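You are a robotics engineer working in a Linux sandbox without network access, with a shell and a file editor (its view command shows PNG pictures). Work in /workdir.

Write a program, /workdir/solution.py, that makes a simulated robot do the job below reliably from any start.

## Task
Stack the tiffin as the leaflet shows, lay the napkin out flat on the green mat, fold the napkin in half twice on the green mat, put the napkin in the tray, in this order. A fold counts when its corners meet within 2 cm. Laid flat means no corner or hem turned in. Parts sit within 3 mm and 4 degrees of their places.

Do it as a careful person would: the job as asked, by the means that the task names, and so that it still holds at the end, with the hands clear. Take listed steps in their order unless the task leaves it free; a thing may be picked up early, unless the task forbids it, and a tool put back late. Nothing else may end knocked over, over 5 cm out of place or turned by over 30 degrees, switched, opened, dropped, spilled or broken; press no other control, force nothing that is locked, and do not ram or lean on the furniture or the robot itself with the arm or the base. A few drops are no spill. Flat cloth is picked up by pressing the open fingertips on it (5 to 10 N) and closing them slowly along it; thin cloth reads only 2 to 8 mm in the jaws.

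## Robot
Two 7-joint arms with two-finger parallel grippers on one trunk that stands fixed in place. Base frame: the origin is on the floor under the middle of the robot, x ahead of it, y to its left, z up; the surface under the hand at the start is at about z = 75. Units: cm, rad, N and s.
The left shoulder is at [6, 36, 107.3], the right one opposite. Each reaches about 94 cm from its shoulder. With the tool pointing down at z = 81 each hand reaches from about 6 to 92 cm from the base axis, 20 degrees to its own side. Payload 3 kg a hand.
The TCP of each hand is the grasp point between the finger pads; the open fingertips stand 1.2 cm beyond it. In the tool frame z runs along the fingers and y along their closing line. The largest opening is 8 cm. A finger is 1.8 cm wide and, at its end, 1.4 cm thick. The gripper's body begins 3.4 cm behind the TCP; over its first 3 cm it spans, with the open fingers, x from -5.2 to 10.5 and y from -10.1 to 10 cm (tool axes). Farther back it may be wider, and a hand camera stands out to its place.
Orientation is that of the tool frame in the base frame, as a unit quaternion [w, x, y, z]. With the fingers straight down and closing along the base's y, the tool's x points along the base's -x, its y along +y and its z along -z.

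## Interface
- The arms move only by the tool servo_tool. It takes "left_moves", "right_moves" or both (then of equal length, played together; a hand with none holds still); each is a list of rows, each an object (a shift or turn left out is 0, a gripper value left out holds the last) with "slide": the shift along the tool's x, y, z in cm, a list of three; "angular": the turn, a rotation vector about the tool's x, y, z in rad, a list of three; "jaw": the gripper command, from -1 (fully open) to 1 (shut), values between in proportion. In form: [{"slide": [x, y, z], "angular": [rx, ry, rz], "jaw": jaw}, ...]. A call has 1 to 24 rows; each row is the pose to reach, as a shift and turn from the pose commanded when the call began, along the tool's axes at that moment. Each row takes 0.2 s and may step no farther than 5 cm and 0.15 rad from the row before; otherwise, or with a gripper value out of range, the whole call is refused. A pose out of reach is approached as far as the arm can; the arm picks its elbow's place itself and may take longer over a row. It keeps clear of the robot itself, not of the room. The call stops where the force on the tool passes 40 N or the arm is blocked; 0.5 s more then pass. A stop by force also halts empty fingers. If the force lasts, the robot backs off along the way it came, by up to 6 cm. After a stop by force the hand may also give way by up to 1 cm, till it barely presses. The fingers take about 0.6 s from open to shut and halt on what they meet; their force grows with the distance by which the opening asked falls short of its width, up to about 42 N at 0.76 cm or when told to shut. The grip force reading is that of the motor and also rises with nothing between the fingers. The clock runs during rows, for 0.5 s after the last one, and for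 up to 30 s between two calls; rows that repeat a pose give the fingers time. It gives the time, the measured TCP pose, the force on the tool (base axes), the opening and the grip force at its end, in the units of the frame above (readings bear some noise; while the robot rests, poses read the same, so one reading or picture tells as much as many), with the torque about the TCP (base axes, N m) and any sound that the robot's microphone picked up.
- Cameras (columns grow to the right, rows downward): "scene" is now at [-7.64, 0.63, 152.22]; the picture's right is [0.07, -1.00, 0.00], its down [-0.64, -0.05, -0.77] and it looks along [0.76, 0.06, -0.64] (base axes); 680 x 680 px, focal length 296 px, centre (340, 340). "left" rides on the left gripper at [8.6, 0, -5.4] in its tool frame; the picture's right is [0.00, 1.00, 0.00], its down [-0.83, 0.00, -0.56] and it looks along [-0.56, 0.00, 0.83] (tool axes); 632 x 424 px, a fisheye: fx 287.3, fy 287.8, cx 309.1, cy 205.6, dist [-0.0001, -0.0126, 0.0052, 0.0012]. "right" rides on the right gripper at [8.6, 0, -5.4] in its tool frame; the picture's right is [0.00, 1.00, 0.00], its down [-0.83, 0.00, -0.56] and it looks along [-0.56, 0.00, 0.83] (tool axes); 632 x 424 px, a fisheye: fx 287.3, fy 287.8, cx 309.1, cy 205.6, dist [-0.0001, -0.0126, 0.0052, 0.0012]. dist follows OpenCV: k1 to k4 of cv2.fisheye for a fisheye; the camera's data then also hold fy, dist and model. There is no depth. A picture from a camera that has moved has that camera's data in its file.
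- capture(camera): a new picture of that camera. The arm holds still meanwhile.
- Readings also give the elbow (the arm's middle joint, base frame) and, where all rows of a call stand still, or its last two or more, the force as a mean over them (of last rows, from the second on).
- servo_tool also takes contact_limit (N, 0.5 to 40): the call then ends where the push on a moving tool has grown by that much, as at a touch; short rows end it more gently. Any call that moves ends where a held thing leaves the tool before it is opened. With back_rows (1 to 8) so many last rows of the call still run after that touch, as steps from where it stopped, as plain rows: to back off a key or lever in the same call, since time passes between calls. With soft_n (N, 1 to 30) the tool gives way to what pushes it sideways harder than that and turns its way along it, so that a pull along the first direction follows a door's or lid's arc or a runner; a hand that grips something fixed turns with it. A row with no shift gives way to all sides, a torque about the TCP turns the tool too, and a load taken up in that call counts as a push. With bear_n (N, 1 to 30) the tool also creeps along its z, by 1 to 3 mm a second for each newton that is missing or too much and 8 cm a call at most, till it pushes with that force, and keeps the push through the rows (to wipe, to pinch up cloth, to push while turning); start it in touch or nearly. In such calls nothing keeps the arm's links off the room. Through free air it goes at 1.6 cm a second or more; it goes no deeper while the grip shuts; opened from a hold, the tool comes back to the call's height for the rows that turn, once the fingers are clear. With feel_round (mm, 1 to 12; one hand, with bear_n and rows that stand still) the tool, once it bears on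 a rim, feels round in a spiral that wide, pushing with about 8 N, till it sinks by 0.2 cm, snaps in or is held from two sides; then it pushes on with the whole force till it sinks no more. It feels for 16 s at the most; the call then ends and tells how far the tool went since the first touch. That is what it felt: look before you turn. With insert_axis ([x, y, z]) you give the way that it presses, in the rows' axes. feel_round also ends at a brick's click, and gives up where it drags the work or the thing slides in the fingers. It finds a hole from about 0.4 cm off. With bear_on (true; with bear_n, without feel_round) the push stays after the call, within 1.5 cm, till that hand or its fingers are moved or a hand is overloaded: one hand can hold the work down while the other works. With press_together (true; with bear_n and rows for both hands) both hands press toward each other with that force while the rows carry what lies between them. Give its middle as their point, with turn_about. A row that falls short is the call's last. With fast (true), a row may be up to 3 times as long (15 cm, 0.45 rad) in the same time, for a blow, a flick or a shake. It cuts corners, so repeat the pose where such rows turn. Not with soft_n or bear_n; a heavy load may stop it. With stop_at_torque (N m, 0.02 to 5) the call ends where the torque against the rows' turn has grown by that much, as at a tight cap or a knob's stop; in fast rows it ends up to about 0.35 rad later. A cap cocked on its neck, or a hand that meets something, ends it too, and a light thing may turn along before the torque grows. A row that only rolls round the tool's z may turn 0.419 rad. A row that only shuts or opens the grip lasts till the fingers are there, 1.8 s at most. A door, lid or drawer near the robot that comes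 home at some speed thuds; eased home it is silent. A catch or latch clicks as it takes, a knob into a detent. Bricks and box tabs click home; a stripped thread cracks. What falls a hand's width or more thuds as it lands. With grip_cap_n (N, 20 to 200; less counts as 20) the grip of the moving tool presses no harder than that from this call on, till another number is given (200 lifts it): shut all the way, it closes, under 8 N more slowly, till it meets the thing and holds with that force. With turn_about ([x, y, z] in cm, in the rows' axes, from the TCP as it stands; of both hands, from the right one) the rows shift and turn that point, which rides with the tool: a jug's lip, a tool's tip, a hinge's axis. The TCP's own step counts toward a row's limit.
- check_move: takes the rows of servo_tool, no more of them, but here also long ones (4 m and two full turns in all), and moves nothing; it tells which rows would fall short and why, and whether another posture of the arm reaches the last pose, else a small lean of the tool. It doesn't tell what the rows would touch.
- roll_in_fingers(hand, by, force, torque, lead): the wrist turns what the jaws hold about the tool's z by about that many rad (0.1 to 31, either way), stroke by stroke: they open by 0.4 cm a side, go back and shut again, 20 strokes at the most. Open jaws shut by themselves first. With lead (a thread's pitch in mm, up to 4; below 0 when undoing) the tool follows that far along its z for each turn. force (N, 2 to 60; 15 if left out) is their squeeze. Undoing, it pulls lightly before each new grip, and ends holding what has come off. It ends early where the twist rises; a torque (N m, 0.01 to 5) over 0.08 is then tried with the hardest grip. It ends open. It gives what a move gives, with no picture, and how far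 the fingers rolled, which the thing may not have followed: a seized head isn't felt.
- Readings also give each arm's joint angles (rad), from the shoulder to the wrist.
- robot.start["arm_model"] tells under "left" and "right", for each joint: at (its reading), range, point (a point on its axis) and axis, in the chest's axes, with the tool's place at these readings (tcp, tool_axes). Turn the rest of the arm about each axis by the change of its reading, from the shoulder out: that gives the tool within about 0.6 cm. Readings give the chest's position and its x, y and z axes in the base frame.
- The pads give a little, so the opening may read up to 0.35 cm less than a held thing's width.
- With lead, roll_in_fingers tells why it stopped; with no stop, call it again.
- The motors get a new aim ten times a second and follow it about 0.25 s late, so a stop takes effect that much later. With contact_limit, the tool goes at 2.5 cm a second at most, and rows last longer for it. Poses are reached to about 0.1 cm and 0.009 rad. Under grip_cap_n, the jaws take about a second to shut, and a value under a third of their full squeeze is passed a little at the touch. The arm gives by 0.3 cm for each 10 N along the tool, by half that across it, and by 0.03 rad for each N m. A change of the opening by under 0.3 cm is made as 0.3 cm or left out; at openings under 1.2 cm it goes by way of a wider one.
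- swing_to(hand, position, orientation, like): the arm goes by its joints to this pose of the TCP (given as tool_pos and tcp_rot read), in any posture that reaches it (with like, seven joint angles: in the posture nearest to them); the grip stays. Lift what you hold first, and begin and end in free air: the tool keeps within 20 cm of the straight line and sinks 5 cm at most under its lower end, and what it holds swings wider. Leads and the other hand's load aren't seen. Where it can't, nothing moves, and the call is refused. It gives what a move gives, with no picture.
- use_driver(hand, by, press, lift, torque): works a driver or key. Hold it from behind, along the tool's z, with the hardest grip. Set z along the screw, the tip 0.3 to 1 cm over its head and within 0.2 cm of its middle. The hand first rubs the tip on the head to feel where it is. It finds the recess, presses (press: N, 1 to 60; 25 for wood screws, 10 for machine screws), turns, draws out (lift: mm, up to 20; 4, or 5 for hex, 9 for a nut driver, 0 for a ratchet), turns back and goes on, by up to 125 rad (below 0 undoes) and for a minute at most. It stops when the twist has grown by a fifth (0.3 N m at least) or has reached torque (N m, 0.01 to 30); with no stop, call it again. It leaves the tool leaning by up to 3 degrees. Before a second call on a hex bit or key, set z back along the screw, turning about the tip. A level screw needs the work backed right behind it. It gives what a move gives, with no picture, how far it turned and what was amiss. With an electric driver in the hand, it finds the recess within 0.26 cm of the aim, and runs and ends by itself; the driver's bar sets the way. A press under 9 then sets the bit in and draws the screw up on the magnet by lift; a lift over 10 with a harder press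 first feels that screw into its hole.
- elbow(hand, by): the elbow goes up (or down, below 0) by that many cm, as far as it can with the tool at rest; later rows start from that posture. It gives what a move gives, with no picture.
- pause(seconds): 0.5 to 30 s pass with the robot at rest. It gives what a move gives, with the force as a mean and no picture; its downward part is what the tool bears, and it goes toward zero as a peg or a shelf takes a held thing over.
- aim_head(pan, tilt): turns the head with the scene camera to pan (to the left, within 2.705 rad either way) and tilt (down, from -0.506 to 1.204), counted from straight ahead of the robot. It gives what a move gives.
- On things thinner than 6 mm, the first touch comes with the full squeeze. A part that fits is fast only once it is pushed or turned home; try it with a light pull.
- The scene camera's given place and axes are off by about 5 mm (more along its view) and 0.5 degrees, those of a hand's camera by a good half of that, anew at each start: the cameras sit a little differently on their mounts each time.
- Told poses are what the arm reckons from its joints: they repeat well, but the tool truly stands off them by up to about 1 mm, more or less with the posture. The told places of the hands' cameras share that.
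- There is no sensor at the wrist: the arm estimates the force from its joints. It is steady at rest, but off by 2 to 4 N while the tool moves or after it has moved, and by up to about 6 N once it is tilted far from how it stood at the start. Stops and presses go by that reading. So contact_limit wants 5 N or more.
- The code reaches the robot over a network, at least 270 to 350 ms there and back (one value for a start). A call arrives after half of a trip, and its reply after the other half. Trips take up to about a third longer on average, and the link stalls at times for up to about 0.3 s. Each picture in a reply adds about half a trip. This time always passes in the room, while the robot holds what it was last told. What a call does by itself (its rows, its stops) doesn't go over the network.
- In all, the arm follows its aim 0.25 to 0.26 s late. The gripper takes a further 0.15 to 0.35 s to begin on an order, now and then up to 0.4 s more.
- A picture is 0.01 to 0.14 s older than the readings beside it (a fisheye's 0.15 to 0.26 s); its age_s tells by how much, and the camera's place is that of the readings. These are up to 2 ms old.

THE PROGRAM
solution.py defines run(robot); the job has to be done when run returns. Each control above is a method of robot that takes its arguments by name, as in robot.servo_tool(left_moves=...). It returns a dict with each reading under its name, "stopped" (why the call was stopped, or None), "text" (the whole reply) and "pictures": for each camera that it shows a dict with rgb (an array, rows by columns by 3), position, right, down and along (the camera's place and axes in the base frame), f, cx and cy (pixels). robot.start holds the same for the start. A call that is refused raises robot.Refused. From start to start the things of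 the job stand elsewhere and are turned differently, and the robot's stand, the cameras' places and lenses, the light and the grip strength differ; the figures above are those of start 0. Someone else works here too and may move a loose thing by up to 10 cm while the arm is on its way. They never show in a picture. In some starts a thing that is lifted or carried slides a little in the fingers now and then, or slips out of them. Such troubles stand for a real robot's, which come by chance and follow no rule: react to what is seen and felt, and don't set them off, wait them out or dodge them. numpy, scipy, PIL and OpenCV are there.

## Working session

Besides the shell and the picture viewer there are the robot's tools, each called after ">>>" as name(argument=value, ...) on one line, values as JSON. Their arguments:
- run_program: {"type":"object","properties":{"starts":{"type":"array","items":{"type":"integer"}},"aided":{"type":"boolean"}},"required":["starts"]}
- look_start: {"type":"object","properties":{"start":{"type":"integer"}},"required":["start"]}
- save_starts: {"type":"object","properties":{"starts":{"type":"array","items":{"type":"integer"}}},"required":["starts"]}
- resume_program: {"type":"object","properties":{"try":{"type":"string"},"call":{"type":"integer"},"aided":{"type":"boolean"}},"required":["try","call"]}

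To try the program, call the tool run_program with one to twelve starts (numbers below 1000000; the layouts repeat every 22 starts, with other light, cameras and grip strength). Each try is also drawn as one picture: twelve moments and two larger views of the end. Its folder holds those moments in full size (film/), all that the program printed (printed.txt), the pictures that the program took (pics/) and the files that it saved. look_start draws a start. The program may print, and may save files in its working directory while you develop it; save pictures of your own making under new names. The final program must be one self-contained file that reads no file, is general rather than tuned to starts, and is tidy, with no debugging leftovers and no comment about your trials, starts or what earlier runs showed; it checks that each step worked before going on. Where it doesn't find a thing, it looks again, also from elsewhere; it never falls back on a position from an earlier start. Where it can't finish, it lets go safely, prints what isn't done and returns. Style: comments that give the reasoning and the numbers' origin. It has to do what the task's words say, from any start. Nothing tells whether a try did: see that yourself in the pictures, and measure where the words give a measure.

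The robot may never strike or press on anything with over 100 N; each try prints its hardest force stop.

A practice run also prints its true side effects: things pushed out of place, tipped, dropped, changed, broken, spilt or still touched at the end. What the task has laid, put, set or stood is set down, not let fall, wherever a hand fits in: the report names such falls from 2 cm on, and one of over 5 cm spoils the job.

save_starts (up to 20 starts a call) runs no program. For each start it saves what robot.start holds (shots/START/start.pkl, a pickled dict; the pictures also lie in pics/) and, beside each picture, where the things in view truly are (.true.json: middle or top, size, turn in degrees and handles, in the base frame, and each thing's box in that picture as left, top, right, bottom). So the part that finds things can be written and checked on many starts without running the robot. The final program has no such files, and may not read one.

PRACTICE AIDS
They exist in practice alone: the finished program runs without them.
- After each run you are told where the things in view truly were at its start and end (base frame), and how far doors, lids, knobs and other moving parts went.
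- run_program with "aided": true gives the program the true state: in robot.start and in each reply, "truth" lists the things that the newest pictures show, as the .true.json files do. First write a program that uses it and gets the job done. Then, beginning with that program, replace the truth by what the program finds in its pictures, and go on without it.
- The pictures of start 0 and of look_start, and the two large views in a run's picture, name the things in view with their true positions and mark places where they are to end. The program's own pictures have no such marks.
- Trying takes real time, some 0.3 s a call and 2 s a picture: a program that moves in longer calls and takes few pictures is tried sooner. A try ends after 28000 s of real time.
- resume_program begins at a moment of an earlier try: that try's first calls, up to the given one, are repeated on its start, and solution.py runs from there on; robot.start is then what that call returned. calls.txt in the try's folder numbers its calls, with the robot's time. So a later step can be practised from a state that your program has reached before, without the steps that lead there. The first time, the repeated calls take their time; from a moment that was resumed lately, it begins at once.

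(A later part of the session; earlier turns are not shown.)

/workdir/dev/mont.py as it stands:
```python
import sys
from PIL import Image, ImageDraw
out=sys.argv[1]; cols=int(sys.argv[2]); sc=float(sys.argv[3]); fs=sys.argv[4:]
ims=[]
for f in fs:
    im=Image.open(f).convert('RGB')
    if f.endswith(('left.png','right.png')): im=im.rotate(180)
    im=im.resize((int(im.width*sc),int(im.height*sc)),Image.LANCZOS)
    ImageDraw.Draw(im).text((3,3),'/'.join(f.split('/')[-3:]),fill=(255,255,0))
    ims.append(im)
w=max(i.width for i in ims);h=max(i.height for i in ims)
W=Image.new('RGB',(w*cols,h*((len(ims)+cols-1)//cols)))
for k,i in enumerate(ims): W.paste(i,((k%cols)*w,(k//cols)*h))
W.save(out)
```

```bash
cd /workdir && ls dev dev/* | head -80; cat dev/mk.sh; cat src/a_core.py src/d_cell.py src/f_sight.py
```

```text
dev/aid.py
dev/base.py
dev/cal039.pkl
dev/cam.py
dev/crop.py
dev/dbg.py
dev/e1.py
dev/e2.py
dev/e3.py
dev/e4.py
dev/e5.py
dev/e6.py
dev/e7.py
dev/e8.py
dev/e9.py
dev/ids.py
dev/last.sh
dev/mk.sh
dev/mock.py
dev/mont.py
dev/off.py
dev/ov.py
dev/prim.py
dev/t1.py
dev/t10.py
dev/t11.py
dev/t12.py
dev/t13.py
dev/t2.py
dev/t3.py
dev/t4.py
dev/t5.py
dev/t6.py
dev/t7.py
dev/t8.py
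dev/t9.py
dev/tif.py
dev/x1.py
dev/x2.py
dev/x3.py
dev/x4.py
dev/x5.py
dev/x6.py

dev:
aid.py
base.py
cal039.pkl
cam.py
crop.py
dbg.py
e1.py
e2.py
e3.py
e4.py
e5.py
e6.py
e7.py
e8.py
e9.py
ids.py
last.sh
mk.sh
mock.py
mont.py
off.py
ov.py
prim.py
t1.py
t10.py
t11.py
t12.py
t13.py
t2.py
t3.py
t4.py
t5.py
t6.py
t7.py
t8.py
#!/bin/bash
cd /workdir; cat src/[a-y]_*.py dev/dbg.py $(for x in "$@"; do echo dev/$x.py; done) > solution.py; python3 -c "import ast;ast.parse(open('solution.py').read())"
"""Stack the tiffin, lay the napkin flat on the mat, fold it twice and put it in the tray.

Units are cm, rad and N, in the base frame. A hand's pose is [x, y, z, yaw, tx, ty]: the TCP, the turn
about the vertical (0: closing along y, camera towards the robot) and the lean of the fingers towards
(tx, ty). Yaw is not wrapped, so that a turn always goes the way that the wrist can follow.
"""
import collections
import itertools
import math

import cv2
import numpy as np
from scipy import ndimage, optimize
from scipy.spatial.transform import Rotation

PI = math.pi
HANDS = ('left', 'right')
OTHER = {'left': 'right', 'right': 'left'}
SIDE = {'left': 1.0, 'right': -1.0}
SHOULDER = {'left': np.array([6.0, 36.0, 107.3]), 'right': np.array([6.0, -36.0, 107.3])}
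TABLE = 75.0    # given with the task
MAT = 75.2      # the mat is 2 mm thick
TIP = 1.35      # the TCP stands this high over a surface when the fingertips touch it


class GiveUp(Exception):
    """A step cannot be finished."""


# ---------------------------------------------------------------- geometry

def unit(v):
    v = np.asarray(v, float)
    return v / (np.linalg.norm(v) + 1e-12)


def heading(angle):
    return np.array([math.cos(angle), math.sin(angle)])


def bearing(v):
    return math.atan2(v[1], v[0])


def across(v):
    """v turned a quarter to the left."""
    return np.array([-v[1], v[0]])


def dist(a, b):
    return float(np.linalg.norm(np.asarray(a, float) - b))


def nearest_turn(angle, to, period=2 * PI):
    return to + (angle - to + period / 2) % period - period / 2


def pose(xy, z, yaw=0.0, lean=(0.0, 0.0)):
    return np.array([xy[0], xy[1], z, yaw, lean[0], lean[1]], float)


def shifted(p, xy=(0.0, 0.0), z=None):
    """The pose moved sideways by xy and, if given, to the height z."""
    return pose(p[:2] + xy, p[2] if z is None else z, p[3], p[4:])


def tool_axes(p):
    turn = Rotation.from_rotvec([p[5], -p[4], 0.0]) * Rotation.from_rotvec([0.0, 0.0, p[3]])
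    return turn.as_matrix() * [-1.0, 1.0, -1.0]


def pose_from(position, quaternion, yaw_near):
    axes = Rotation.from_quat([*quaternion[1:], quaternion[0]]).as_matrix()
    lean = unit(axes[:2, 2]) * math.acos(np.clip(-axes[2, 2], -1, 1))
    upright = Rotation.from_rotvec([-lean[1], lean[0], 0.0]).as_matrix() @ axes
    return pose(position, position[2], nearest_turn(bearing(-upright[:2, 0]), yaw_near), lean)


# ---------------------------------------------------------------- motion

class Arms:
    """Moves the hands through poses in the base frame."""

    def __init__(self, robot):
        self.robot = robot
        self.at = {hand: np.zeros(6) for hand in HANDS}
        self.shut = {hand: False for hand in HANDS}
        self.note(robot.start)

    def note(self, reply):
        self.reply = reply
        for hand in HANDS:
            self.at[hand] = pose_from(reply[hand + '_tool_pos'], reply[hand + '_tcp_rot'], self.at[hand][3])
        return reply

    def width(self, hand):
        return self.reply[hand + '_gripper_width']

    def holds(self, hand):
        """Shut on nothing the jaws read 0; cloth or a tin's wall keeps them 1.5 mm or more apart."""
        return self.shut[hand] and self.width(hand) > 0.05

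    def play(self, rows, **options):
        """Plays {hand: [(pose, opening or None), ...]}. False if a call was stopped."""
        base = dict(self.at)
        for first in range(0, len(next(iter(rows.values()))), 24):
            moves = {}
            for hand, path in rows.items():
                axes = tool_axes(base[hand])
                moves[hand + '_moves'] = part = []
                for p, opening in path[first:first + 24]:
                    part.append({'slide': (axes.T @ (p[:3] - base[hand][:3])).tolist(),
                                 'angular': Rotation.from_matrix(axes.T @ tool_axes(p)).as_rotvec().tolist()})
                    if opening is not None:
                        part[-1]['jaw'] = float(np.clip(1 - opening / 4, -1, 1))
                        self.shut[hand] = opening == 0
                base[hand] = self.at[hand] = p
            if self.note(self.robot.servo_tool(**moves, **options))['stopped']:
                return False
        return True

    def move(self, ways, step=4.5, opening=None, **options):
        """Takes the hands through {hand: [pose, ...]}, in rows of up to `step` cm.

        The hands pass their n-th poses together. The last row is drawn out, so that the arm has
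        settled when the call ends and its reading can stand for the commanded pose.
        """
        hands = list(ways)
        legs = max(len(way) for way in ways.values())
        points = [np.array([self.at[hand] for hand in hands])]
        for leg in range(legs):
            start, end = points[-1], np.array([ways[hand][min(leg, len(ways[hand]) - 1)] for hand in hands])
            shift = np.linalg.norm((end - start)[:, :3], axis=1).max()
            turn = (np.abs(end - start)[:, 3] + np.linalg.norm((end - start)[:, 4:], axis=1)).max()
            count = max(1, math.ceil(shift / step - 1e-6), math.ceil(turn / 0.14))
            points += [start + (end - start) * k / count for k in range(1, count + 1)]
        last = points[-1] - points[-2]
        if np.abs(last[:, :3]).max() > 1.0 or np.abs(last[:, 3:]).max() > 0.04:
            points[-1:] = [points[-1] - last * rest for rest in (0.4, 0.1, 0.0)]
        return self.play({hand: [(p[i], opening) for p in points[1:]] for i, hand in enumerate(hands)}, **options)

    def go(self, hand, *way, **options):
        return self.move({hand: way}, **options)

    def rise(self, hands, z, **options):
        return self.move({hand: [shifted(self.at[hand], z=max(z, self.at[hand][2]))] for hand in hands}, **options)

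    def touch(self, hands, z):
        """Lowers the hands to z at most, 1.5 cm a second, till they meet something. True if they did."""
        return not self.move({hand: [shifted(self.at[hand], z=z)] for hand in hands}, step=0.3, contact_limit=5)

    def jaws(self, hands, *openings, **options):
        return self.play({hand: [(self.at[hand], opening) for opening in openings] for hand in hands}, **options)


# ---------------------------------------------------------------- the robot at its table

OVER = 97.0     # a hand at this height clears the stacked tiffin (90.5), even with a tin (4.6) hanging from it


def hand_boxes(opening):
    """Middles and half sizes of boxes round the fingers, knuckles, body, camera and wrist (tool frame)."""
    y = opening / 2
    spans = np.array([((-1.0, 1.0), (-y - 1.5, y + 1.5), (-1.0, 1.2)),
                      ((-1.3, 1.3), (-y - 3.6, y + 3.6), (-3.4, -1.0)),
                      ((-5.2, 5.2), (-10.1, 10.1), (-13.0, -3.4)),
                      ((5.2, 10.5), (-3.5, 3.5), (-10.0, -3.4)),
                      ((-6.0, 6.0), (-6.0, 6.0), (-30.0, -13.0))])
    return spans.mean(2), np.ptp(spans, axis=2) / 2


def reaches(hand, p):
    """The arm is not quite straight, and its last joint (-3.65 to 2.08 on the left) is off its stops."""
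    return stretch(hand, p) < 70.5 and -3.3 < SIDE[hand] * (p[3] - azimuth(hand, p)) < 1.85


class Cell:
    """Takes pictures, knows what stands where, and keeps the hands clear of it."""

    def __init__(self, robot):
        self.arms = Arms(robot)
        self.mounts = {hand: np.zeros(6) for hand in HANDS}
        self.mat = None
        self.obstacles = {}

    def picture(self, hand):
        data = self.arms.robot.capture(camera=hand)['pictures'][hand]
        return Picture(data, self.arms.at[hand], self.arms.width(hand), self.mounts[hand])

    def clearance(self, p, opening, ignore=()):
        """The least distance from a hand in this pose to the known things, and from its body to the table."""
        points = np.concatenate([points for name, points in self.obstacles.items() if name not in ignore])
        middles, halves = hand_boxes(opening)
        axes = tool_axes(p)
        beyond = np.abs(((points - p[:3]) @ axes)[:, None] - middles) - halves
        lowest = p[2] + (middles @ axes[2] - halves @ np.abs(axes[2]))[2:].min()
        return min(np.linalg.norm(np.maximum(beyond, 0.0), axis=-1).min(), lowest - TABLE)

    @staticmethod
    def parked(hand):
        return pose((30.0, 64.0 * SIDE[hand]), 104.0)

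    def park(self, hand):
        if dist(self.arms.at[hand][:3], self.parked(hand)[:3]) > 1:
            self.fly({hand: self.parked(hand)})

    def fly(self, goals, **options):
        """Takes the hands up, across and down to {hand: pose}."""
        arms = self.arms
        if 'opening' in options and min(arms.at[hand][2] for hand in goals) < TABLE + 8:
            arms.rise(goals, TABLE + 9)     # the fingers move only clear of things
        return arms.move({hand: [shifted(p, z=max(p[2], OVER)) for p in (arms.at[hand], goal)] + [goal]
                          for hand, goal in goals.items()}, **options)

    def travel(self, hand, goal, **options):
        """Takes one hand to the goal. The other gets out of the way first, unless it holds something."""
        if not self.arms.holds(OTHER[hand]):
            self.park(OTHER[hand])
        return self.fly({hand: goal}, **options)

    def look(self, hand, target, height=30.0, turn=0.0, back=9.0):
        self.travel(hand, view_pose(hand, np.asarray(target, float), height, turn, back), opening=8)
        return self.picture(hand)

    def survey(self):
        """Finds the mat and, by its edges seen from several sides, how the hands' cameras are mounted."""
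        for hand, y in (('left', 8), ('right', -25), ('left', 40), ('right', 0)):
            mat = rough_mat(self.look(hand, (64, y), 38, back=14))
            if mat is None:
                continue
            views = {hand: self.mat_views(hand, mat) for hand in (hand, OTHER[hand])}
            self.mat, self.mounts, quality = calibrate(views, mat)
            if quality > 0.7:
                break
        else:
            raise GiveUp('the green mat is not to be seen')
        # The leaflet stands right behind the mat, is up to 4 cm wider on a side and leans back 0.6 cm a cm.
        leaflet = box_points((0, 0), (-23, 23), (0, 27), count=(1, 24, 14))
        leaflet[:, 0] = self.mat[3] / 2 + 0.4 + 0.6 * leaflet[:, 2]
        self.obstacles['leaflet'] = turned(leaflet, self.mat[2]) + lifted(self.mat[:2], TABLE)

    def mat_views(self, hand, mat):
        """Two views from above and two from close by: only near and far together tell a shift from a turn."""
        pictures = [self.look(hand, mat[:2], turn=turn) for turn in (-SIDE[hand], SIDE[hand])]
        near_edge = mat[:2] - heading(mat[2]) * (mat[3] / 2 - 1)
        for turn in (0.8, -0.8):
            low = pose(near_edge, MAT + 5, mat[2] + turn)
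            if len(pictures) == 2:
                self.travel(hand, low)
            else:
                self.arms.go(hand, low)
            pictures.append(self.picture(hand))
        return pictures


# ---------------------------------------------------------------- seeing the napkin and the tray

NAPKIN = 27.2       # its side, measured lying flat
TRAY = 21.0         # the tray's side, with walls 0.6 thick and 2.8 high round a floor 0.5 thick
TRAY_RIM, TRAY_FLOOR = TABLE + 2.8, TABLE + 0.5


def redness(rgb):
    """About 0.45 on the napkin's checks, and near 0 or below on steel, wood, food and the mat in any light."""
    r, g, b = np.moveaxis(rgb + 6.0, -1, 0)
    return (r - g) / (r + g) - (g - b) / (g + b)


def disc(radius):
    return cv2.getStructuringElement(cv2.MORPH_ELLIPSE, (2 * round(radius) + 1,) * 2)


def edge_in_lane(border, through, out, width=0.9):
    """The farthest point along `out` that the border reaches within a lane through the given point."""
    offsets = border - through
    aside = np.abs(offsets @ across(out))
    return through + out * (offsets[aside <= max(width, aside.min())] @ out).max()


class Sight:
    """The napkin's outline as a picture shows it from above."""

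    def __init__(self, picture, centre, z=MAT + 0.15):
        self.plan = plan = Plan(centre, 32.0, 0.125)
        seen = picture.sees(plan.at(z))
        self.red = cv2.GaussianBlur(redness(picture.colours(plan.at(z))) * seen, (0, 0), 0.8)
        checks = self.red[self.red > 0.15]
        level = 0.45 * np.percentile(checks, 75) if len(checks) > 300 else 1.0
        # The pale stripes between the checks are 0.9 wide.
        mask = cv2.morphologyEx((self.red > level).astype(np.uint8), cv2.MORPH_OPEN, disc(1))
        mask = cv2.morphologyEx(mask, cv2.MORPH_CLOSE, disc(1.0 / plan.cell))
        self.border, self.area = plan.outline(mask)
        self.found = self.area > 40
        if self.found:
            self.centre = self.border.mean(0)
            self.whole = plan.read(cv2.erode(seen.astype(np.uint8), disc(4), borderValue=0), self.border).min() > 0.5

    def tip(self, out):
        """Where to take the end that sticks out this way: the middle of the outline's last 2.5 cm."""
        depth = self.border @ out
        end = self.border[depth > depth.max() - 2.5] @ across(out)
        return edge_in_lane(self.border, across(out) * (end.min() + end.max()) / 2 + out * depth.max(), out)


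class Quad:
    """Four straight sides fitted to an outline.

    Side 0 faces the robot, then come the right, the far and the left side; side k runs from corner k to k + 1.
    """

    def __init__(self, border):
        self.border = border
        centre, turn, size = bounding_box(border)
        self.out, reach = [], []
        for k in range(4):
            out = heading(turn + PI + k * PI / 2)
            lanes = np.linspace(-0.35, 0.35, 15) * size[(k + 1) % 2]
            edge = np.array([edge_in_lane(border, centre + across(out) * lane, out, 0.3) for lane in lanes])
            slopes = [(b - a) @ out / ((b - a) @ across(out)) for a, b in itertools.combinations(edge, 2)]
            self.out.append(unit(out - across(out) * np.clip(np.median(slopes), -0.4, 0.4)))
            reach.append(np.median(edge @ self.out[k]))
        self.corners = np.array([np.linalg.solve([self.out[k - 1], self.out[k]], [reach[k - 1], reach[k]])
                                 for k in range(4)])
        self.centre = self.corners.mean(0)
        self.lengths = np.linalg.norm(np.roll(self.corners, -1, 0) - self.corners, axis=1)
        self.gaps = np.linalg.norm(border - self.corners[:, None], axis=-1).min(1)      # corners turned in
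        self.excess = (border @ np.transpose(self.out) - reach).max()                   # flaps sticking out

    def on_side(self, k, share):
        return self.corners[k] + (self.corners[(k + 1) % 4] - self.corners[k]) * share


def find_tray(picture, centre):
    """(middle, turn) of the tray, the one large orange-brown square on the table; or None."""
    plan = Plan(centre, 32.0, 0.2)
    rgb = cv2.GaussianBlur(picture.colours(plan.at(TRAY_RIM)), (0, 0), 1.0) + 6.0
    wood = (rgb[..., 0] > 1.4 * rgb[..., 2]) & (rgb[..., 0] > 1.1 * rgb[..., 1]) & (redness(rgb) < 0.15)
    border, area = plan.outline(ndimage.binary_opening(wood & picture.sees(plan.at(TRAY_RIM)), iterations=2))
    if area < 100:
        return None
    middle, turn, size = bounding_box(border)
    return (middle, turn) if np.abs(size - TRAY).max() < 1.8 else None
```

```bash
cd /workdir && cat dev/x6.py dev/dbg.py dev/ov.py dev/last.sh; for s in 2 7 12 19; do echo == $s; cat runs/047_start$s/log.txt | cut -c1-220 | head -60; done
```

```text
print = log
NPIC = [0]
def picture(self, hand):
    r = self.arms.robot.capture(camera=hand); NPIC[0] += 1
    t = truth(r, 'napkin')
    if t and self.mat is not None:
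        c = np.array(t['own_corners'])
        log('  pic%d' % NPIC[0], hand[0], 't%d' % self.arms.reply['time_s'], ' '.join('%.1f,%.1f,%.1f' % (p[0], p[1], p[2] - 75.2) for p in c), 'open', t['lies_open'], 'top %.1f' % (t['top_z'] - 75.2), 'sides', np.round(np.linalg.norm(c - np.roll(c, -1, 0), axis=1), 1), 'max %.1f' % np.linalg.norm(c[:, None] - c, axis=-1).max())
    return Picture(r['pictures'][hand], self.arms.at[hand], self.arms.width(hand), self.mounts[hand])
Cell.picture = picture
def traced(cls, name):
    f = getattr(cls, name)
    def g(self, *a, **k):
        if cls is Napkin: log('>', name)
        r = f(self, *a, **k)
        if cls is not Napkin: log('   .', name, r, [round(self.arms.width(h), 2) for h in HANDS])
        return r
    setattr(cls, name, g)
for n in ('open_up', 'lay_out', 'fold_across', 'fold_along', 'put_in_tray'): traced(Napkin, n)
for n in ('gather', 'lay'): traced(Fingers, n)
def fake_tiffin(cell):
    t = Tiffin(cell); t.axis = cell.mat[:2] + (-8.5, 24.5); t.bail = 0.0; t.count = 4; t.note_obstacles()
def main(robot):
    cell = Cell(robot)
    cell.survey()
    log('mat', cell.mat)
    fake_tiffin(cell)
    n = Napkin(cell)
    n.find_tray()
    flat = n.spread()
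    strip = n.fold_across(flat)
    quarter = strip and n.fold_along(strip)
    quarter and n.put_in_tray(quarter)


# ======== dev only
np.set_printoptions(suppress=True, linewidth=200)
def _r(x):
    if isinstance(x, (np.ndarray, np.floating, float)): return np.round(x, 2)
    if isinstance(x, dict): return {k: _r(v) for k, v in x.items()}
    if isinstance(x, (tuple, list)): return '(' + ' '.join(str(_r(v)) for v in x) + ')'
    return x
def run(robot):
    import traceback
    try:
        main(robot)
    except GiveUp as e:
        log('GIVEUP', e)
    except Exception:
        log('CRASH', traceback.format_exc()[-900:])
def log(*a):
    with open('log.txt', 'a') as f:
        f.write(' '.join(str(_r(x)) for x in a).replace('array', '') + '\n')

_note = Arms.note
def note(self, r):
    extra = [l for l in r['text'].split('\n') if not l.startswith(('left_', 'right_', 'time_s', 'chest', 'head', 'taken', 'left joints', 'right joints', 'truth', 'stops so far'))]
    if extra and r.get('stopped') is not None and 'changed by as much' not in r['stopped'] or (extra and not r.get('stopped') and hasattr(self, 'reply')):
        log('   !!', r.get('time_s'), str(extra)[:300])
    return _note(self, r)
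Arms.note = note

def truth(r, name, key='centre'):
    for t in r.get('truth', []):
        if t['name'] == name and key in t:
            return t

def nap(a, cam, tag=''):
    r = a.robot.capture(camera=cam)
    t = truth(r, 'napkin')
    if t:
        c = np.array(t['own_corners'])
        log('   NAP', tag, t['own_corners'], 'open', t['lies_open'], 'top', t['top_z'], 'sides', np.round(np.linalg.norm(c - np.roll(c, -1, 0), axis=1), 1))
        return c
    log('   NAP', tag, 'not seen')

def say(a, tag, hands=HANDS):
    r = a.reply
    for h in hands:
        log(tag, h, 't', r['time_s'], a.at[h], 'F', r[h + '_wrist_force'], 'w', r[h + '_gripper_width'], 'q7', r[h + '_joint angles'][6], (r['stopped'] or '')[:20])
import sys; sys.path.insert(0,'/workdir/dev')
from cam import *
out=sys.argv[1]; cols=int(sys.argv[2]); s=float(sys.argv[3]); box=eval(sys.argv[4]); ims=[]
for f in sys.argv[5:]:
    p=load(f); im=np.ascontiguousarray(ortho(p,*box,s=s)[:,:,::-1])
    q=f.split('/'); cv2.putText(im,q[-3]+' '+q[-1][:-4],(3,12),0,0.4,(0,255,255),1)
    ims.append(im)
while len(ims)%cols: ims.append(ims[0]*0)
cv2.imwrite(out,np.vstack([np.hstack(ims[i:i+cols]) for i in range(0,len(ims),cols)]))
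#!/bin/bash
# usage: last.sh N cols scale
cd /workdir; date; R=$(ls -d runs/* | tail -1); echo $R; cut -c1-190 $R/log.txt; tail -1 $R/calls.txt
python3 dev/mont.py v/a.png $2 $3 $(ls $R/pics/*t.png | tail -$1)
== 2
mat [66.54  2.61  0.   32.36 34.82]
  pic10 r t51 83.0,-24.0,0.1 88.5,-30.8,-0.1 91.6,-40.3,-0.1 76.8,-33.1,-0.1 open 0.26 top 5.5 sides [ 8.7 10.  16.5 11. ] max 18.4
  pic11 r t54 83.0,-24.0,0.1 88.5,-30.8,-0.1 91.6,-40.3,-0.1 76.8,-33.1,-0.1 open 0.26 top 5.5 sides [ 8.7 10.  16.5 11. ] max 18.4
> open_up
   . gather True (8.0 0.3)
  pic12 l t86 28.4,2.3,0.2 36.7,2.1,-0.1 44.2,-23.0,2.6 40.2,-16.5,-0.1 open 0.39 top 5.0 sides [ 8.3 26.3  8.1 22.2] max 29.9
cone 25.61
   . gather True (0.3 0.3)
   !! 106.1 ['left hand out of reach, approached as far as the arm can: row 15 (row 15: the arm would meet the other arm; short by 0.9 cm and 0.017 rad)']
  pic13 r t115 36.2,22.0,3.4 41.4,20.5,-0.1 40.3,2.1,0.1 29.6,5.8,-0.1 open 0.39 top 4.9 sides [ 6.4 18.4 11.3 17.8] max 20.6
cone 23.61
   . gather True (0.17 0.49)
   !! 132.9 ['stopped in row 3 (left hand): the force on the tool passed its limit at 40 N (the readings are from after the stop); the commanded pose is now the measured one']
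  pic14 r t146 34.1,23.5,0.1 41.5,20.3,-0.1 41.3,1.4,0.3 27.3,2.6,-0.1 open 0.4 top 3.8 sides [ 8.1 18.9 14.1 22. ] max 23.2
  pic15 r t149 34.1,23.5,0.1 41.5,20.3,-0.1 41.3,1.4,0.3 27.3,2.6,-0.1 open 0.4 top 3.8 sides [ 8.1 18.9 14.1 22. ] max 23.2
> open_up
   . gather True (3.97 0.43)
  pic16 l t178 32.7,-2.7,0.4 42.5,-6.0,0.3 42.0,-22.6,2.6 32.4,-20.8,-0.2 open 0.4 top 5.3 sides [10.3 16.8 10.2 18.1] max 22.1
cone 21.51
   !! 181.7 ['stopped in row 8 (left hand): the force on the tool passed its limit at 40 N (the readings are from after the stop) (hand on the other arm); the commanded pose is now the measured one']
   !! 188.1 ['stopped in row 14 (left hand): the force on the tool passed its limit at 42 N (the readings are from after the stop) (hand on the other arm); the commanded pose is now the measured one']
   . gather False (0.0 0.24)
   !! 196.7 ['stopped in row 4 (right hand): the force on the tool passed its limit at 40 N (the readings are from after the stop) (hand on the other arm); the commanded pose is now the measured one']
  pic17 r t203 32.7,-3.6,0.4 42.7,-6.9,0.3 42.3,-23.7,-0.1 32.1,-21.8,-0.2 open 0.42 top 3.1 sides [10.5 16.8 10.4 18.2] max 22.3
  pic18 r t206 32.7,-3.6,0.4 42.7,-6.9,0.3 42.3,-23.7,-0.1 32.1,-21.8,-0.2 open 0.42 top 3.1 sides [10.5 16.8 10.4 18.2] max 22.3
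> open_up
   . gather True (4.0 0.23)
  pic19 l t238 30.3,-2.8,0.4 42.7,-1.7,-0.1 44.4,-13.7,-0.1 33.6,-25.3,2.4 open 0.45 top 5.8 sides [12.5 12.1 16.  22.8] max 25.4
cone 22.8
   . gather True (0.26 0.22)
   !! 255.2 ['stopped in row 2 (right hand): the force on the tool passed its limit at 40 N (the readings are from after the stop) (hand on the other arm); the commanded pose is now the measured one']
  pic20 r t270 30.3,-2.9,0.4 42.0,-2.3,1.0 46.4,-14.6,-0.1 32.8,-25.9,-0.1 open 0.5 top 3.4 sides [11.7 13.1 17.7 23.1] max 25.4
  pic21 r t273 30.3,-2.9,0.4 42.0,-2.3,1.0 46.4,-14.6,-0.1 32.8,-25.9,-0.1 open 0.5 top 3.4 sides [11.7 13.1 17.7 23.1] max 25.4
> open_up
   !! 280.5 ['right hand out of reach, approached as far as the arm can: row 1 (row 1: joint 4 at its end (1 is at the shoulder); short by 0.6 cm and 0.0 rad)']
   !! 281.8 ["right hand out of reach, approached as far as the arm can: row 2 (row 2: the arm would meet the robot's body; short by 0.3 cm and 0.0 rad)"]
   !! 282.9 ["right hand out of reach, approached as far as the arm can: row 1 (row 1: the arm would meet the robot's body; short by 0.0 cm and 0.0 rad)"]
   !! 284.5 ["stopped in row 3 (right hand): the arm was blocked (arm near the robot's body); the commanded pose is now the measured one"]
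   !! 285.5 ["stopped in row 1 (right hand): the arm was blocked (arm near the robot's body); the commanded pose is now the measured one"]
   !! 286.7 ["stopped in row 2 (right hand): the arm was blocked (arm near the robot's body); the commanded pose is now the measured one"]
   . gather True (4.96 3.1)
   !! 288.1 ['right hand out of reach, approached as far as the arm can: row 1 (row 1: joint 4 at its end (1 is at the shoulder); short by 2.5 cm and 0.0 rad)']
  pic22 l t298 30.3,-2.9,0.4 42.0,-2.3,1.0 46.4,-14.6,-0.1 32.8,-25.9,-0.1 open 0.5 top 3.4 sides [11.7 13.1 17.7 23.1] max 25.4
cone 21.89
   . gather True (0.12 3.1)
   !! 312.9 ['stopped in row 3 (right hand): the force on the tool passed its limit at 42 N (the readings are from after the stop) (hand on the other arm); the commanded pose is now the measured one']
GIVEUP the napkin does not come to lie flat
== 7
mat [66.52 12.54  0.   32.37 34.85]
  pic10 r t51 83.0,-14.0,0.1 88.5,-20.8,-0.1 91.6,-30.3,-0.1 76.8,-23.1,-0.1 open 0.26 top 5.5 sides [ 8.7 10.  16.5 11. ] max 18.4
  pic11 r t54 83.0,-14.0,0.1 88.5,-20.8,-0.1 91.6,-30.3,-0.1 76.8,-23.1,-0.1 open 0.26 top 5.5 sides [ 8.7 10.  16.5 11. ] max 18.4
> open_up
   . gather True (8.0 0.2)
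  pic12 l t86 26.8,-5.1,0.2 36.7,3.0,-0.1 39.1,-18.4,-0.1 34.9,-16.2,0.1 open 0.37 top 5.3 sides [12.8 21.5  4.7 13.7] max 21.5
cone 24.26
   . gather True (0.2 0.18)
   !! 106.2 ['left hand out of reach, approached as far as the arm can: row 15 (row 15: the arm would meet the other arm; short by 0.6 cm and 0.0 rad)']
  pic13 r t115 30.4,4.7,0.5 39.9,21.9,3.3 41.2,5.4,-0.1 30.3,0.2,0.8 open 0.38 top 5.1 sides [19.8 16.9 12.1  4.5] max 23.9
cone 25.78
   . gather True (0.2 0.76)
   !! 138.7 ['right hand out of reach, approached as far as the arm can: row 5 (row 5: the arm would meet the other arm; short by 0.9 cm and 0.0 rad)']
   !! 139.6 ['left hand out of reach, approached as far as the arm can: row 1 (row 1: the arm would meet the other arm; short by 2.3 cm and 0.0 rad)']
   !! 141.2 ['left hand out of reach, approached as far as the arm can: row 1 (row 1: the arm would meet the other arm; short by 4.4 cm and 0.0 rad)']
  pic14 l t141 39.9,12.7,7.7 34.3,17.8,2.6 41.5,15.2,14.7 38.5,11.5,26.0 open 0.13 top 30.0 sides [ 9.1 14.3 12.3 18.4] max 24.6
cone 12.34
   !! 142.7 ['left hand out of reach, approached as far as the arm can: row 1 (row 1: the arm would meet the other arm; short by 2.3 cm and 0.0 rad)']
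   !! 144.2 ['left hand out of reach, approached as far as the arm can: row 1 (row 1: the arm would meet the other arm; short by 4.4 cm and 0.0 rad)']
   !! 145.6 ['left hand out of reach, approached as far as the arm can: row 2 (row 2: the arm would meet the other arm; short by 1.0 cm and 0.017 rad)']
   !! 152.9 ['stopped in row 9 (left hand): the force on the tool passed its limit at 40 N (the readings are from after the stop); the commanded pose is now the measured one']
   . gather False (0.0 0.64)
   !! 157.8 ['left hand out of reach, approached as far as the arm can: row 1 (row 1: the arm would meet the other arm; short by 0.4 cm and 0.0 rad)']
   !! 158.8 ['left hand out of reach, approached as far as the arm can: row 1 (row 1: the arm would meet the other arm; short by 4.3 cm and 0.0 rad)']
   !! 160.0 ['right hand out of reach, approached as far as the arm can: row 2 (row 2: the arm would meet the other arm; short by 2.7 cm and 0.14 rad)']
   !! 161.0 ['right hand out of reach, approached as far as the arm can: row 1 (row 1: the arm would meet the other arm; short by 2.4 cm and 0.052 rad)']
   !! 165.0 ['left hand out of reach, approached as far as the arm can: row 1 (row 1: the arm would meet the other arm; short by 4.3 cm and 0.0 rad)']
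  pic15 r t167 39.1,17.0,6.4 37.0,15.5,1.1 40.2,20.3,13.6 34.8,8.9,1.7 open 0.15 top 17.9 sides [ 5.9 13.8 17.3 10.3] max 17.3
  pic16 r t174 32.4,57.8,30.8 30.1,56.5,25.5 33.6,61.3,38.2 27.7,50.1,26.1 open 0.15 top 42.3 sides [ 5.9 14.  17.5 10.2] max 17.5
  pic17 r t179 32.4,57.8,30.7 30.2,56.5,25.5 33.6,61.3,38.1 27.8,49.9,26.0 open 0.15 top 42.3 sides [ 5.8 13.9 17.6 10.3] max 17.6
  pic18 l t189 69.0,5.4,26.0 65.9,5.6,21.4 71.9,9.3,33.3 64.7,-1.8,21.7 open 0.16 top 37.8 sides [ 5.6 13.8 17.6  9.4] max 17.6
  pic19 l t193 46.9,5.3,25.8 43.7,5.6,21.3 49.9,9.0,33.3 42.1,-0.5,21.6 open 0.15 top 37.7 sides [ 5.5 13.9 17.   8.6] max 17.0
  pic20 r t200 32.4,57.8,30.6 30.2,56.8,25.4 33.7,61.5,38.4 28.2,50.1,25.7 open 0.15 top 42.1 sides [ 5.7 14.3 17.9 10. ] max 17.9
  pic21 l t209 80.3,40.1,25.8 77.2,40.0,21.4 82.7,44.6,33.5 77.3,32.8,21.5 open 0.16 top 37.7 sides [ 5.4 14.1 17.7  9. ] max 17.7
  pic22 l t212 75.9,52.5,25.8 73.4,50.3,21.4 74.5,57.3,33.6 77.9,45.6,21.5 open 0.15 top 37.7 sides [ 5.5 14.1 17.2  8.4] max 17.2
> open_up
   !! 223.6 ['stopped in row 12 (left hand): the force on the tool passed its limit at 40 N (the readings are from after the stop); the commanded pose is now the measured one']
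   . gather True (0.22 8.0)
  pic23 r t243 39.4,15.6,6.0 37.1,14.7,0.9 40.8,19.6,14.2 35.4,7.9,2.0 open 0.15 top 17.6 sides [ 5.7 14.6 17.7  9.6] max 17.7
cone 15.49
   !! 246.5 ['right hand out of reach, approached as far as the arm can: row 5 (row 5: the arm would meet the other arm; short by 1.0 cm and 0.017 rad)']
   !! 247.9 ['right hand out of reach, approached as far as the arm can: row 2 (row 2: the arm would meet the other arm; short by 0.8 cm and 0.0 rad)']
   !! 249.1 ['right hand out of reach, approached as far as the arm can: row 2 (row 2: the arm would meet the other arm; short by 0.6 cm and 0.0 rad)']
   !! 250.2 ['right hand out of reach, approached as far as the arm can: row 1 (row 1: the arm would meet the other arm; short by 0.3 cm and 0.0 rad)']
   !! 251.2 ['right hand out of reach, approached as far as the arm can: row 1 (row 1: the arm would meet the other arm; short by 0.3 cm and 0.0 rad)']
   !! 254.1 ["right hand out of reach, approached as far as the arm can: row 1 (row 1: the arm would meet the robot's body; short by 0.0 cm and 0.0 rad)"]
   !! 255.7 ["right hand out of reach, approached as far as the arm can: row 1 (row 1: the arm would meet the robot's body; short by 0.1 cm and 0.0 rad)"]
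   . gather True (0.22 4.6)
   !! 259.0 ['right hand out of reach, approached as far as the arm can: row 2 (row 2: the arm would meet the other arm; short by 2.6 cm and 0.0 rad)']
  pic24 l t267 39.3,-2.3,23.7 35.8,-0.7,19.4 42.4,2.1,31.5 34.9,-4.6,20.0 open 0.14 top 35.7 sides [ 5.8 14.1 15.3  6.2] max 15.3
cone 54.9
   !! 273.6 ['stopped in row 4 (left hand): the force on the tool passed its limit at 40 N (the readings are from after the stop); the commanded pose is now the measured one']
   . gather True (0.24 4.6)
  pic25 l t278 39.6,21.5,5.0 38.3,21.4,2.5 40.7,26.3,13.4 36.4,16.4,2.3 open 0.15 top 16.9 sides [ 2.8 12.2 15.5  6.6] max 15.5
   . lay True (0.24 4.6)
  pic26 r t295 37.0,29.7,5.1 35.8,29.6,2.5 38.0,34.4,13.4 34.5,24.1,0.9 open 0.17 top 16.9 sides [ 2.9 12.1 16.6  7.4] max 16.6
apex [41.45 34.04] [36.51 27.7 ]
   !! 302.1 ['right hand out of reach, approached as far as the arm can: row 22 (row 22: the arm would meet the other arm; short by 0.8 cm and 0.105 rad)', 'stopped in row 22 (left hand): the arm was blocked (arm near th
   !! 305.6 ['right hand out of reach, approached as far as the arm can: row 6 (row 6: the arm would meet the other arm; short by 0.9 cm and 0.017 rad)']
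   !! 311.7 ["right hand out of reach, approached as far as the arm can: row 2 (row 2: the arm would meet the robot's body; short by 0.0 cm and 0.0 rad)"]
== 12
mat [66.47 12.51 -0.   32.44 34.89]
  pic10 r t53 83.0,-14.0,0.1 88.5,-20.9,-0.1 91.6,-30.3,-0.1 76.7,-23.1,-0.1 open 0.26 top 5.5 sides [ 8.8  9.9 16.5 11.1] max 18.4
  pic11 r t55 83.0,-14.0,0.1 88.5,-20.9,-0.1 91.6,-30.3,-0.1 76.7,-23.1,-0.1 open 0.26 top 5.5 sides [ 8.8  9.9 16.5 11.1] max 18.4
> open_up
   . gather True (8.0 0.74)
  pic12 l t88 28.6,-1.3,0.0 39.6,-3.0,-0.1 46.4,-21.4,0.6 31.1,-14.4,0.8 open 0.38 top 5.4 sides [11.1 19.6 16.8 13.4] max 26.9
cone 25.19
   !! 91.3 ['left hand out of reach, approached as far as the arm can: row 7 (row 7: the arm would meet the other arm; short by 3.2 cm and 0.0 rad)']
   !! 92.4 ['left hand out of reach, approached as far as the arm can: row 1 (row 1: the arm would meet the other arm; short by 1.0 cm and 0.0 rad)']
   !! 93.6 ['left hand out of reach, approached as far as the arm can: row 2 (row 2: the arm would meet the other arm; short by 0.5 cm and 0.0 rad)']
   !! 94.7 ['left hand out of reach, approached as far as the arm can: row 1 (row 1: the arm would meet the other arm; short by 0.3 cm and 0.0 rad)']
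   !! 95.7 ['left hand out of reach, approached as far as the arm can: row 1 (row 1: the arm would meet the other arm; short by 0.3 cm and 0.0 rad)']
   !! 97.3 ["left hand out of reach, approached as far as the arm can: row 1 (row 1: the arm would meet the robot's body; short by 0.0 cm and 0.0 rad)"]
   !! 98.9 ["left hand out of reach, approached as far as the arm can: row 1 (row 1: the arm would meet the robot's body; short by 0.1 cm and 0.0 rad)"]
   . gather True (4.6 0.23)
   !! 103.8 ['left hand out of reach, approached as far as the arm can: row 8 (row 8: the arm would meet the other arm; short by 0.8 cm and 0.0 rad)']
  pic13 r t113 28.6,-1.3,0.0 39.6,-2.9,-0.1 46.2,-21.6,-0.1 31.1,-14.4,0.8 open 0.4 top 3.6 sides [11.1 19.8 16.8 13.4] max 26.9
cone 47.13
   . gather True (4.6 0.2)
  pic14 l t127 28.6,-1.7,0.0 39.6,-3.1,-0.1 45.8,-21.9,-0.1 31.0,-14.3,0.8 open 0.38 top 3.0 sides [11.1 19.8 16.7 12.9] max 26.5
   . lay True (4.6 0.2)
  pic15 r t145 37.8,-16.9,0.6 46.5,-8.5,-0.1 39.9,-5.7,0.9 42.0,-7.5,2.1 open 0.2 top 4.9 sides [12.1  7.2  3.  10.4] max 12.1
apex [ 47.13 -12.24] [ 39.74 -13.94]
   . gather True (4.6 0.23)
  pic16 r t162 38.4,-16.2,1.3 46.0,-8.4,-0.1 39.8,-5.5,1.0 41.9,-8.1,2.3 open 0.18 top 4.8 sides [11.   6.9  3.6  8.9] max 11.0
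   !! 164.2 ['left hand out of reach, approached as far as the arm can: row 1 (row 1: joint 4 at its end (1 is at the shoulder); short by 1.1 cm and 0.0 rad)']
   !! 167.7 ['left hand out of reach, approached as far as the arm can: row 2 (row 2: joint 4 at its end (1 is at the shoulder); short by 1.3 cm and 0.087 rad)']
   !! 168.9 ["left hand out of reach, approached as far as the arm can: row 1 (row 1: the arm would meet the robot's body; short by 1.3 cm and 0.017 rad)"]
   . lay True (4.6 0.23)
CRASH ^^^^^^^^^^^^^^^^^^^^^^^^^^^^^^
        hand: paired(hand, end + AHEAD * ahead, MAT + height, AHEAD, opening, 0.35) for hand, end in ends.items()}, run)
        ^^^^^^^^^^^^^^^^^^^^^^^^^^^^^^^^^^^^^^^^^^^^^^^^^^^^^^^^^^^^^^^^^^^^^^^^^^^^^^^^^^^^^^^^^^^^^^^^^^^^^^^^^^^^^^^^
  File "solution.py", line 1015, in sweep
    arms.play({hand: [(poses[hand], w) for poses, w in path] for hand in hands})
    ~~~~~~~~~^^^^^^^^^^^^^^^^^^^^^^^^^^^^^^^^^^^^^^^^^^^^^^^^^^^^^^^^^^^^^^^^^^^
  File "solution.py", line 118, in play
    if self.note(self.robot.servo_tool(**moves, **options))['stopped']:
                 ~~~~~~~~~~~~~~~~~~~~~^^^^^^^^^^^^^^^^^^^^
    return self._answer()
           ~~~~~~~~~~~~^^
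Refused: row 1 steps farther than a row can; nothing moved

== 19
mat [66.57 22.47 -0.   32.3  34.78]
  pic10 r t55 83.0,-4.0,0.1 88.5,-10.8,-0.1 91.6,-20.3,-0.1 76.8,-13.1,-0.1 open 0.26 top 5.5 sides [ 8.7 10.  16.5 11. ] max 18.4
  pic11 r t58 83.0,-4.0,0.1 88.5,-10.8,-0.1 91.6,-20.3,-0.1 76.8,-13.1,-0.1 open 0.26 top 5.5 sides [ 8.7 10.  16.5 11. ] max 18.4
> open_up
   . gather True (7.99 0.26)
  pic12 l t89 26.3,1.7,0.4 35.4,-3.4,-0.1 44.4,-20.0,3.3 31.8,-13.7,0.5 open 0.35 top 5.2 sides [10.4 19.2 14.4 16.4] max 28.4
cone 26.0
   . gather True (0.26 0.26)
   !! 107.4 ['left hand out of reach, approached as far as the arm can: row 6 (row 6: the arm would meet the other arm; short by 0.9 cm and 0.0 rad)']
  pic13 r t115 35.2,22.8,2.8 38.3,16.6,-0.1 46.9,-3.1,-0.1 26.1,2.6,0.7 open 0.51 top 5.2 sides [ 7.5 21.5 21.6 22.3] max 28.6
cone 26.52
   . gather True (0.23 0.76)
   !! 137.8 ['right hand out of reach, approached as far as the arm can: row 5 (row 5: the arm would meet the other arm; short by 1.1 cm and 0.0 rad)']
   !! 138.8 ['left hand out of reach, approached as far as the arm can: row 1 (row 1: the arm would meet the other arm; short by 2.7 cm and 0.0 rad)']
   !! 140.3 ['left hand out of reach, approached as far as the arm can: row 1 (row 1: the arm would meet the other arm; short by 4.4 cm and 0.0 rad)']
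  pic14 l t140 35.0,10.4,-0.2 40.5,9.9,5.4 41.0,10.3,27.3 35.9,7.8,9.6 open 0.09 top 29.4 sides [ 7.9 21.9 18.6 10.2] max 28.1
cone 17.23
   !! 143.4 ['left hand out of reach, approached as far as the arm can: row 1 (row 1: the arm would meet the other arm; short by 4.4 cm and 0.0 rad)']
   !! 144.4 ['left hand out of reach, approached as far as the arm can: row 1 (row 1: the arm would meet the other arm; short by 4.4 cm and 0.0 rad)']
   !! 145.7 ['right hand out of reach, approached as far as the arm can: row 2 (row 2: the arm would meet the other arm; short by 3.0 cm and 0.122 rad)']
   !! 146.7 ['right hand out of reach, approached as far as the arm can: row 1 (row 1: the arm would meet the other arm; short by 2.4 cm and 0.052 rad)']
   !! 150.8 ['left hand out of reach, approached as far as the arm can: row 1 (row 1: the arm would meet the other arm; short by 4.4 cm and 0.0 rad)']
   !! 152.5 ['right hand out of reach, approached as far as the arm can: row 2 (row 2: the arm would meet the other arm; short by 3.0 cm and 0.087 rad)']
  pic15 r t152 34.9,10.6,-0.1 40.5,8.3,-0.1 44.3,3.2,-0.1 34.3,7.4,-0.1 open 0.22 top 5.8 sides [ 6.1  6.4 10.8  3.3] max 12.0
> open_up
   !! 154.1 ['left hand out of reach, approached as far as the arm can: row 1 (row 1: the arm would meet the other arm; short by 4.4 cm and 0.0 rad)']
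   !! 155.9 ['right hand out of reach, approached as far as the arm can: row 2 (row 2: the arm would meet the other arm; short by 3.5 cm and 0.07 rad)']
   !! 156.9 ['right hand out of reach, approached as far as the arm can: row 1 (row 1: the arm would meet the other arm; short by 1.0 cm and 0.017 rad)']
   !! 158.0 ['right hand out of reach, approached as far as the arm can: row 1 (row 1: the arm would meet the other arm; short by 1.0 cm and 0.017 rad)']
   !! 159.0 ['right hand out of reach, approached as far as the arm can: row 1 (row 1: the arm would meet the other arm; short by 0.3 cm and 0.0 rad)']
   !! 160.1 ['right hand out of reach, approached as far as the arm can: row 1 (row 1: the arm would meet the other arm; short by 0.3 cm and 0.0 rad)']
   !! 161.1 ['right hand out of reach, approached as far as the arm can: row 1 (row 1: the arm would meet the other arm; short by 0.3 cm and 0.0 rad)']
   !! 162.2 ['right hand out of reach, approached as far as the arm can: row 1 (row 1: the arm would meet the other arm; short by 0.3 cm and 0.0 rad)']
   !! 163.2 ['right hand out of reach, approached as far as the arm can: row 1 (row 1: the arm would meet the other arm; short by 0.3 cm and 0.0 rad)']
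   !! 164.2 ["right hand out of reach, approached as far as the arm can: row 1 (row 1: the arm would meet the robot's body; short by 0.0 cm and 0.0 rad)"]
   !! 166.1 ["right hand out of reach, approached as far as the arm can: row 1 (row 1: the arm would meet the robot's body; short by 0.1 cm and 0.0 rad)"]
   . gather True (3.99 4.59)
   !! 167.1 ['right hand out of reach, approached as far as the arm can: row 1 (row 1: the arm would meet the other arm; short by 2.5 cm and 0.0 rad)']
   !! 168.1 ['right hand out of reach, approached as far as the arm can: row 1 (row 1: the arm would meet the other arm; short by 2.3 cm and 0.0 rad)']
   !! 169.2 ['left hand out of reach, approached as far as the arm can: row 1 (row 1: the arm would meet the other arm; short by 2.7 cm and 0.0 rad)']
   !! 170.7 ['left hand out of reach, approached as far as the arm can: row 1 (row 1: the arm would meet the other arm; short by 4.4 cm and 0.0 rad)']
  pic16 l t170 34.9,10.6,-0.1 40.5,8.3,-0.1 44.3,3.2,-0.1 34.3,7.4,-0.1 open 0.22 top 5.8 sides [ 6.1  6.4 10.8  3.3] max 12.0
cone 20.04
   !! 173.9 ['left hand out of reach, approached as far as the arm can: row 1 (row 1: the arm would meet the other arm; short by 4.4 cm and 0.0 rad)']
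   !! 175.0 ['left hand out of reach, approached as far as the arm can: row 1 (row 1: the arm would meet the other arm; short by 4.4 cm and 0.0 rad)']
   !! 176.2 ['right hand out of reach, approached as far as the arm can: row 2 (row 2: the arm would meet the other arm; short by 3.0 cm and 0.122 rad)']
   !! 177.3 ['right hand out of reach, approached as far as the arm can: row 1 (row 1: the arm would meet the other arm; short by 2.4 cm and 0.052 rad)']
   !! 181.8 ['left hand out of reach, approached as far as the arm can: row 1 (row 1: the arm would meet the other arm; short by 4.4 cm and 0.0 rad)']
   !! 183.4 ['right hand out of reach, approached as far as the arm can: row 2 (row 2: the arm would meet the other arm; short by 3.0 cm and 0.087 rad)']
  pic17 r t183 34.9,10.6,-0.1 40.5,8.3,-0.1 44.3,3.2,-0.1 34.3,7.4,-0.1 open 0.22 top 5.8 sides [ 6.1  6.4 10.8  3.3] max 12.0
> open_up
   !! 185.0 ['left hand out of reach, approached as far as the arm can: row 1 (row 1: the arm would meet the other arm; short by 4.4 cm and 0.0 rad)']
   !! 186.7 ['right hand out of reach, approached as far as the arm can: row 2 (row 2: the arm would meet the other arm; short by 3.5 cm and 0.07 rad)']
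   !! 187.7 ['right hand out of reach, approached as far as the arm can: row 1 (row 1: the arm would meet the other arm; short by 1.0 cm and 0.017 rad)']
   !! 188.7 ['right hand out of reach, approached as far as the arm can: row 1 (row 1: the arm would meet the other arm; short by 1.0 cm and 0.017 rad)']
   !! 189.8 ['right hand out of reach, approached as far as the arm can: row 1 (row 1: the arm would meet the other arm; short by 0.3 cm and 0.0 rad)']
   !! 190.8 ['right hand out of reach, approached as far as the arm can: row 1 (row 1: the arm would meet the other arm; short by 0.3 cm and 0.0 rad)']
   !! 191.9 ['right hand out of reach, approached as far as the arm can: row 1 (row 1: the arm would meet the other arm; short by 0.3 cm and 0.0 rad)']
   !! 192.9 ['right hand out of reach, approached as far as the arm can: row 1 (row 1: the arm would meet the other arm; short by 0.3 cm and 0.0 rad)']
   !! 193.9 ["right hand out of reach, approached as far as the arm can: row 1 (row 1: the arm would meet the robot's body; short by 0.0 cm and 0.0 rad)"]
```

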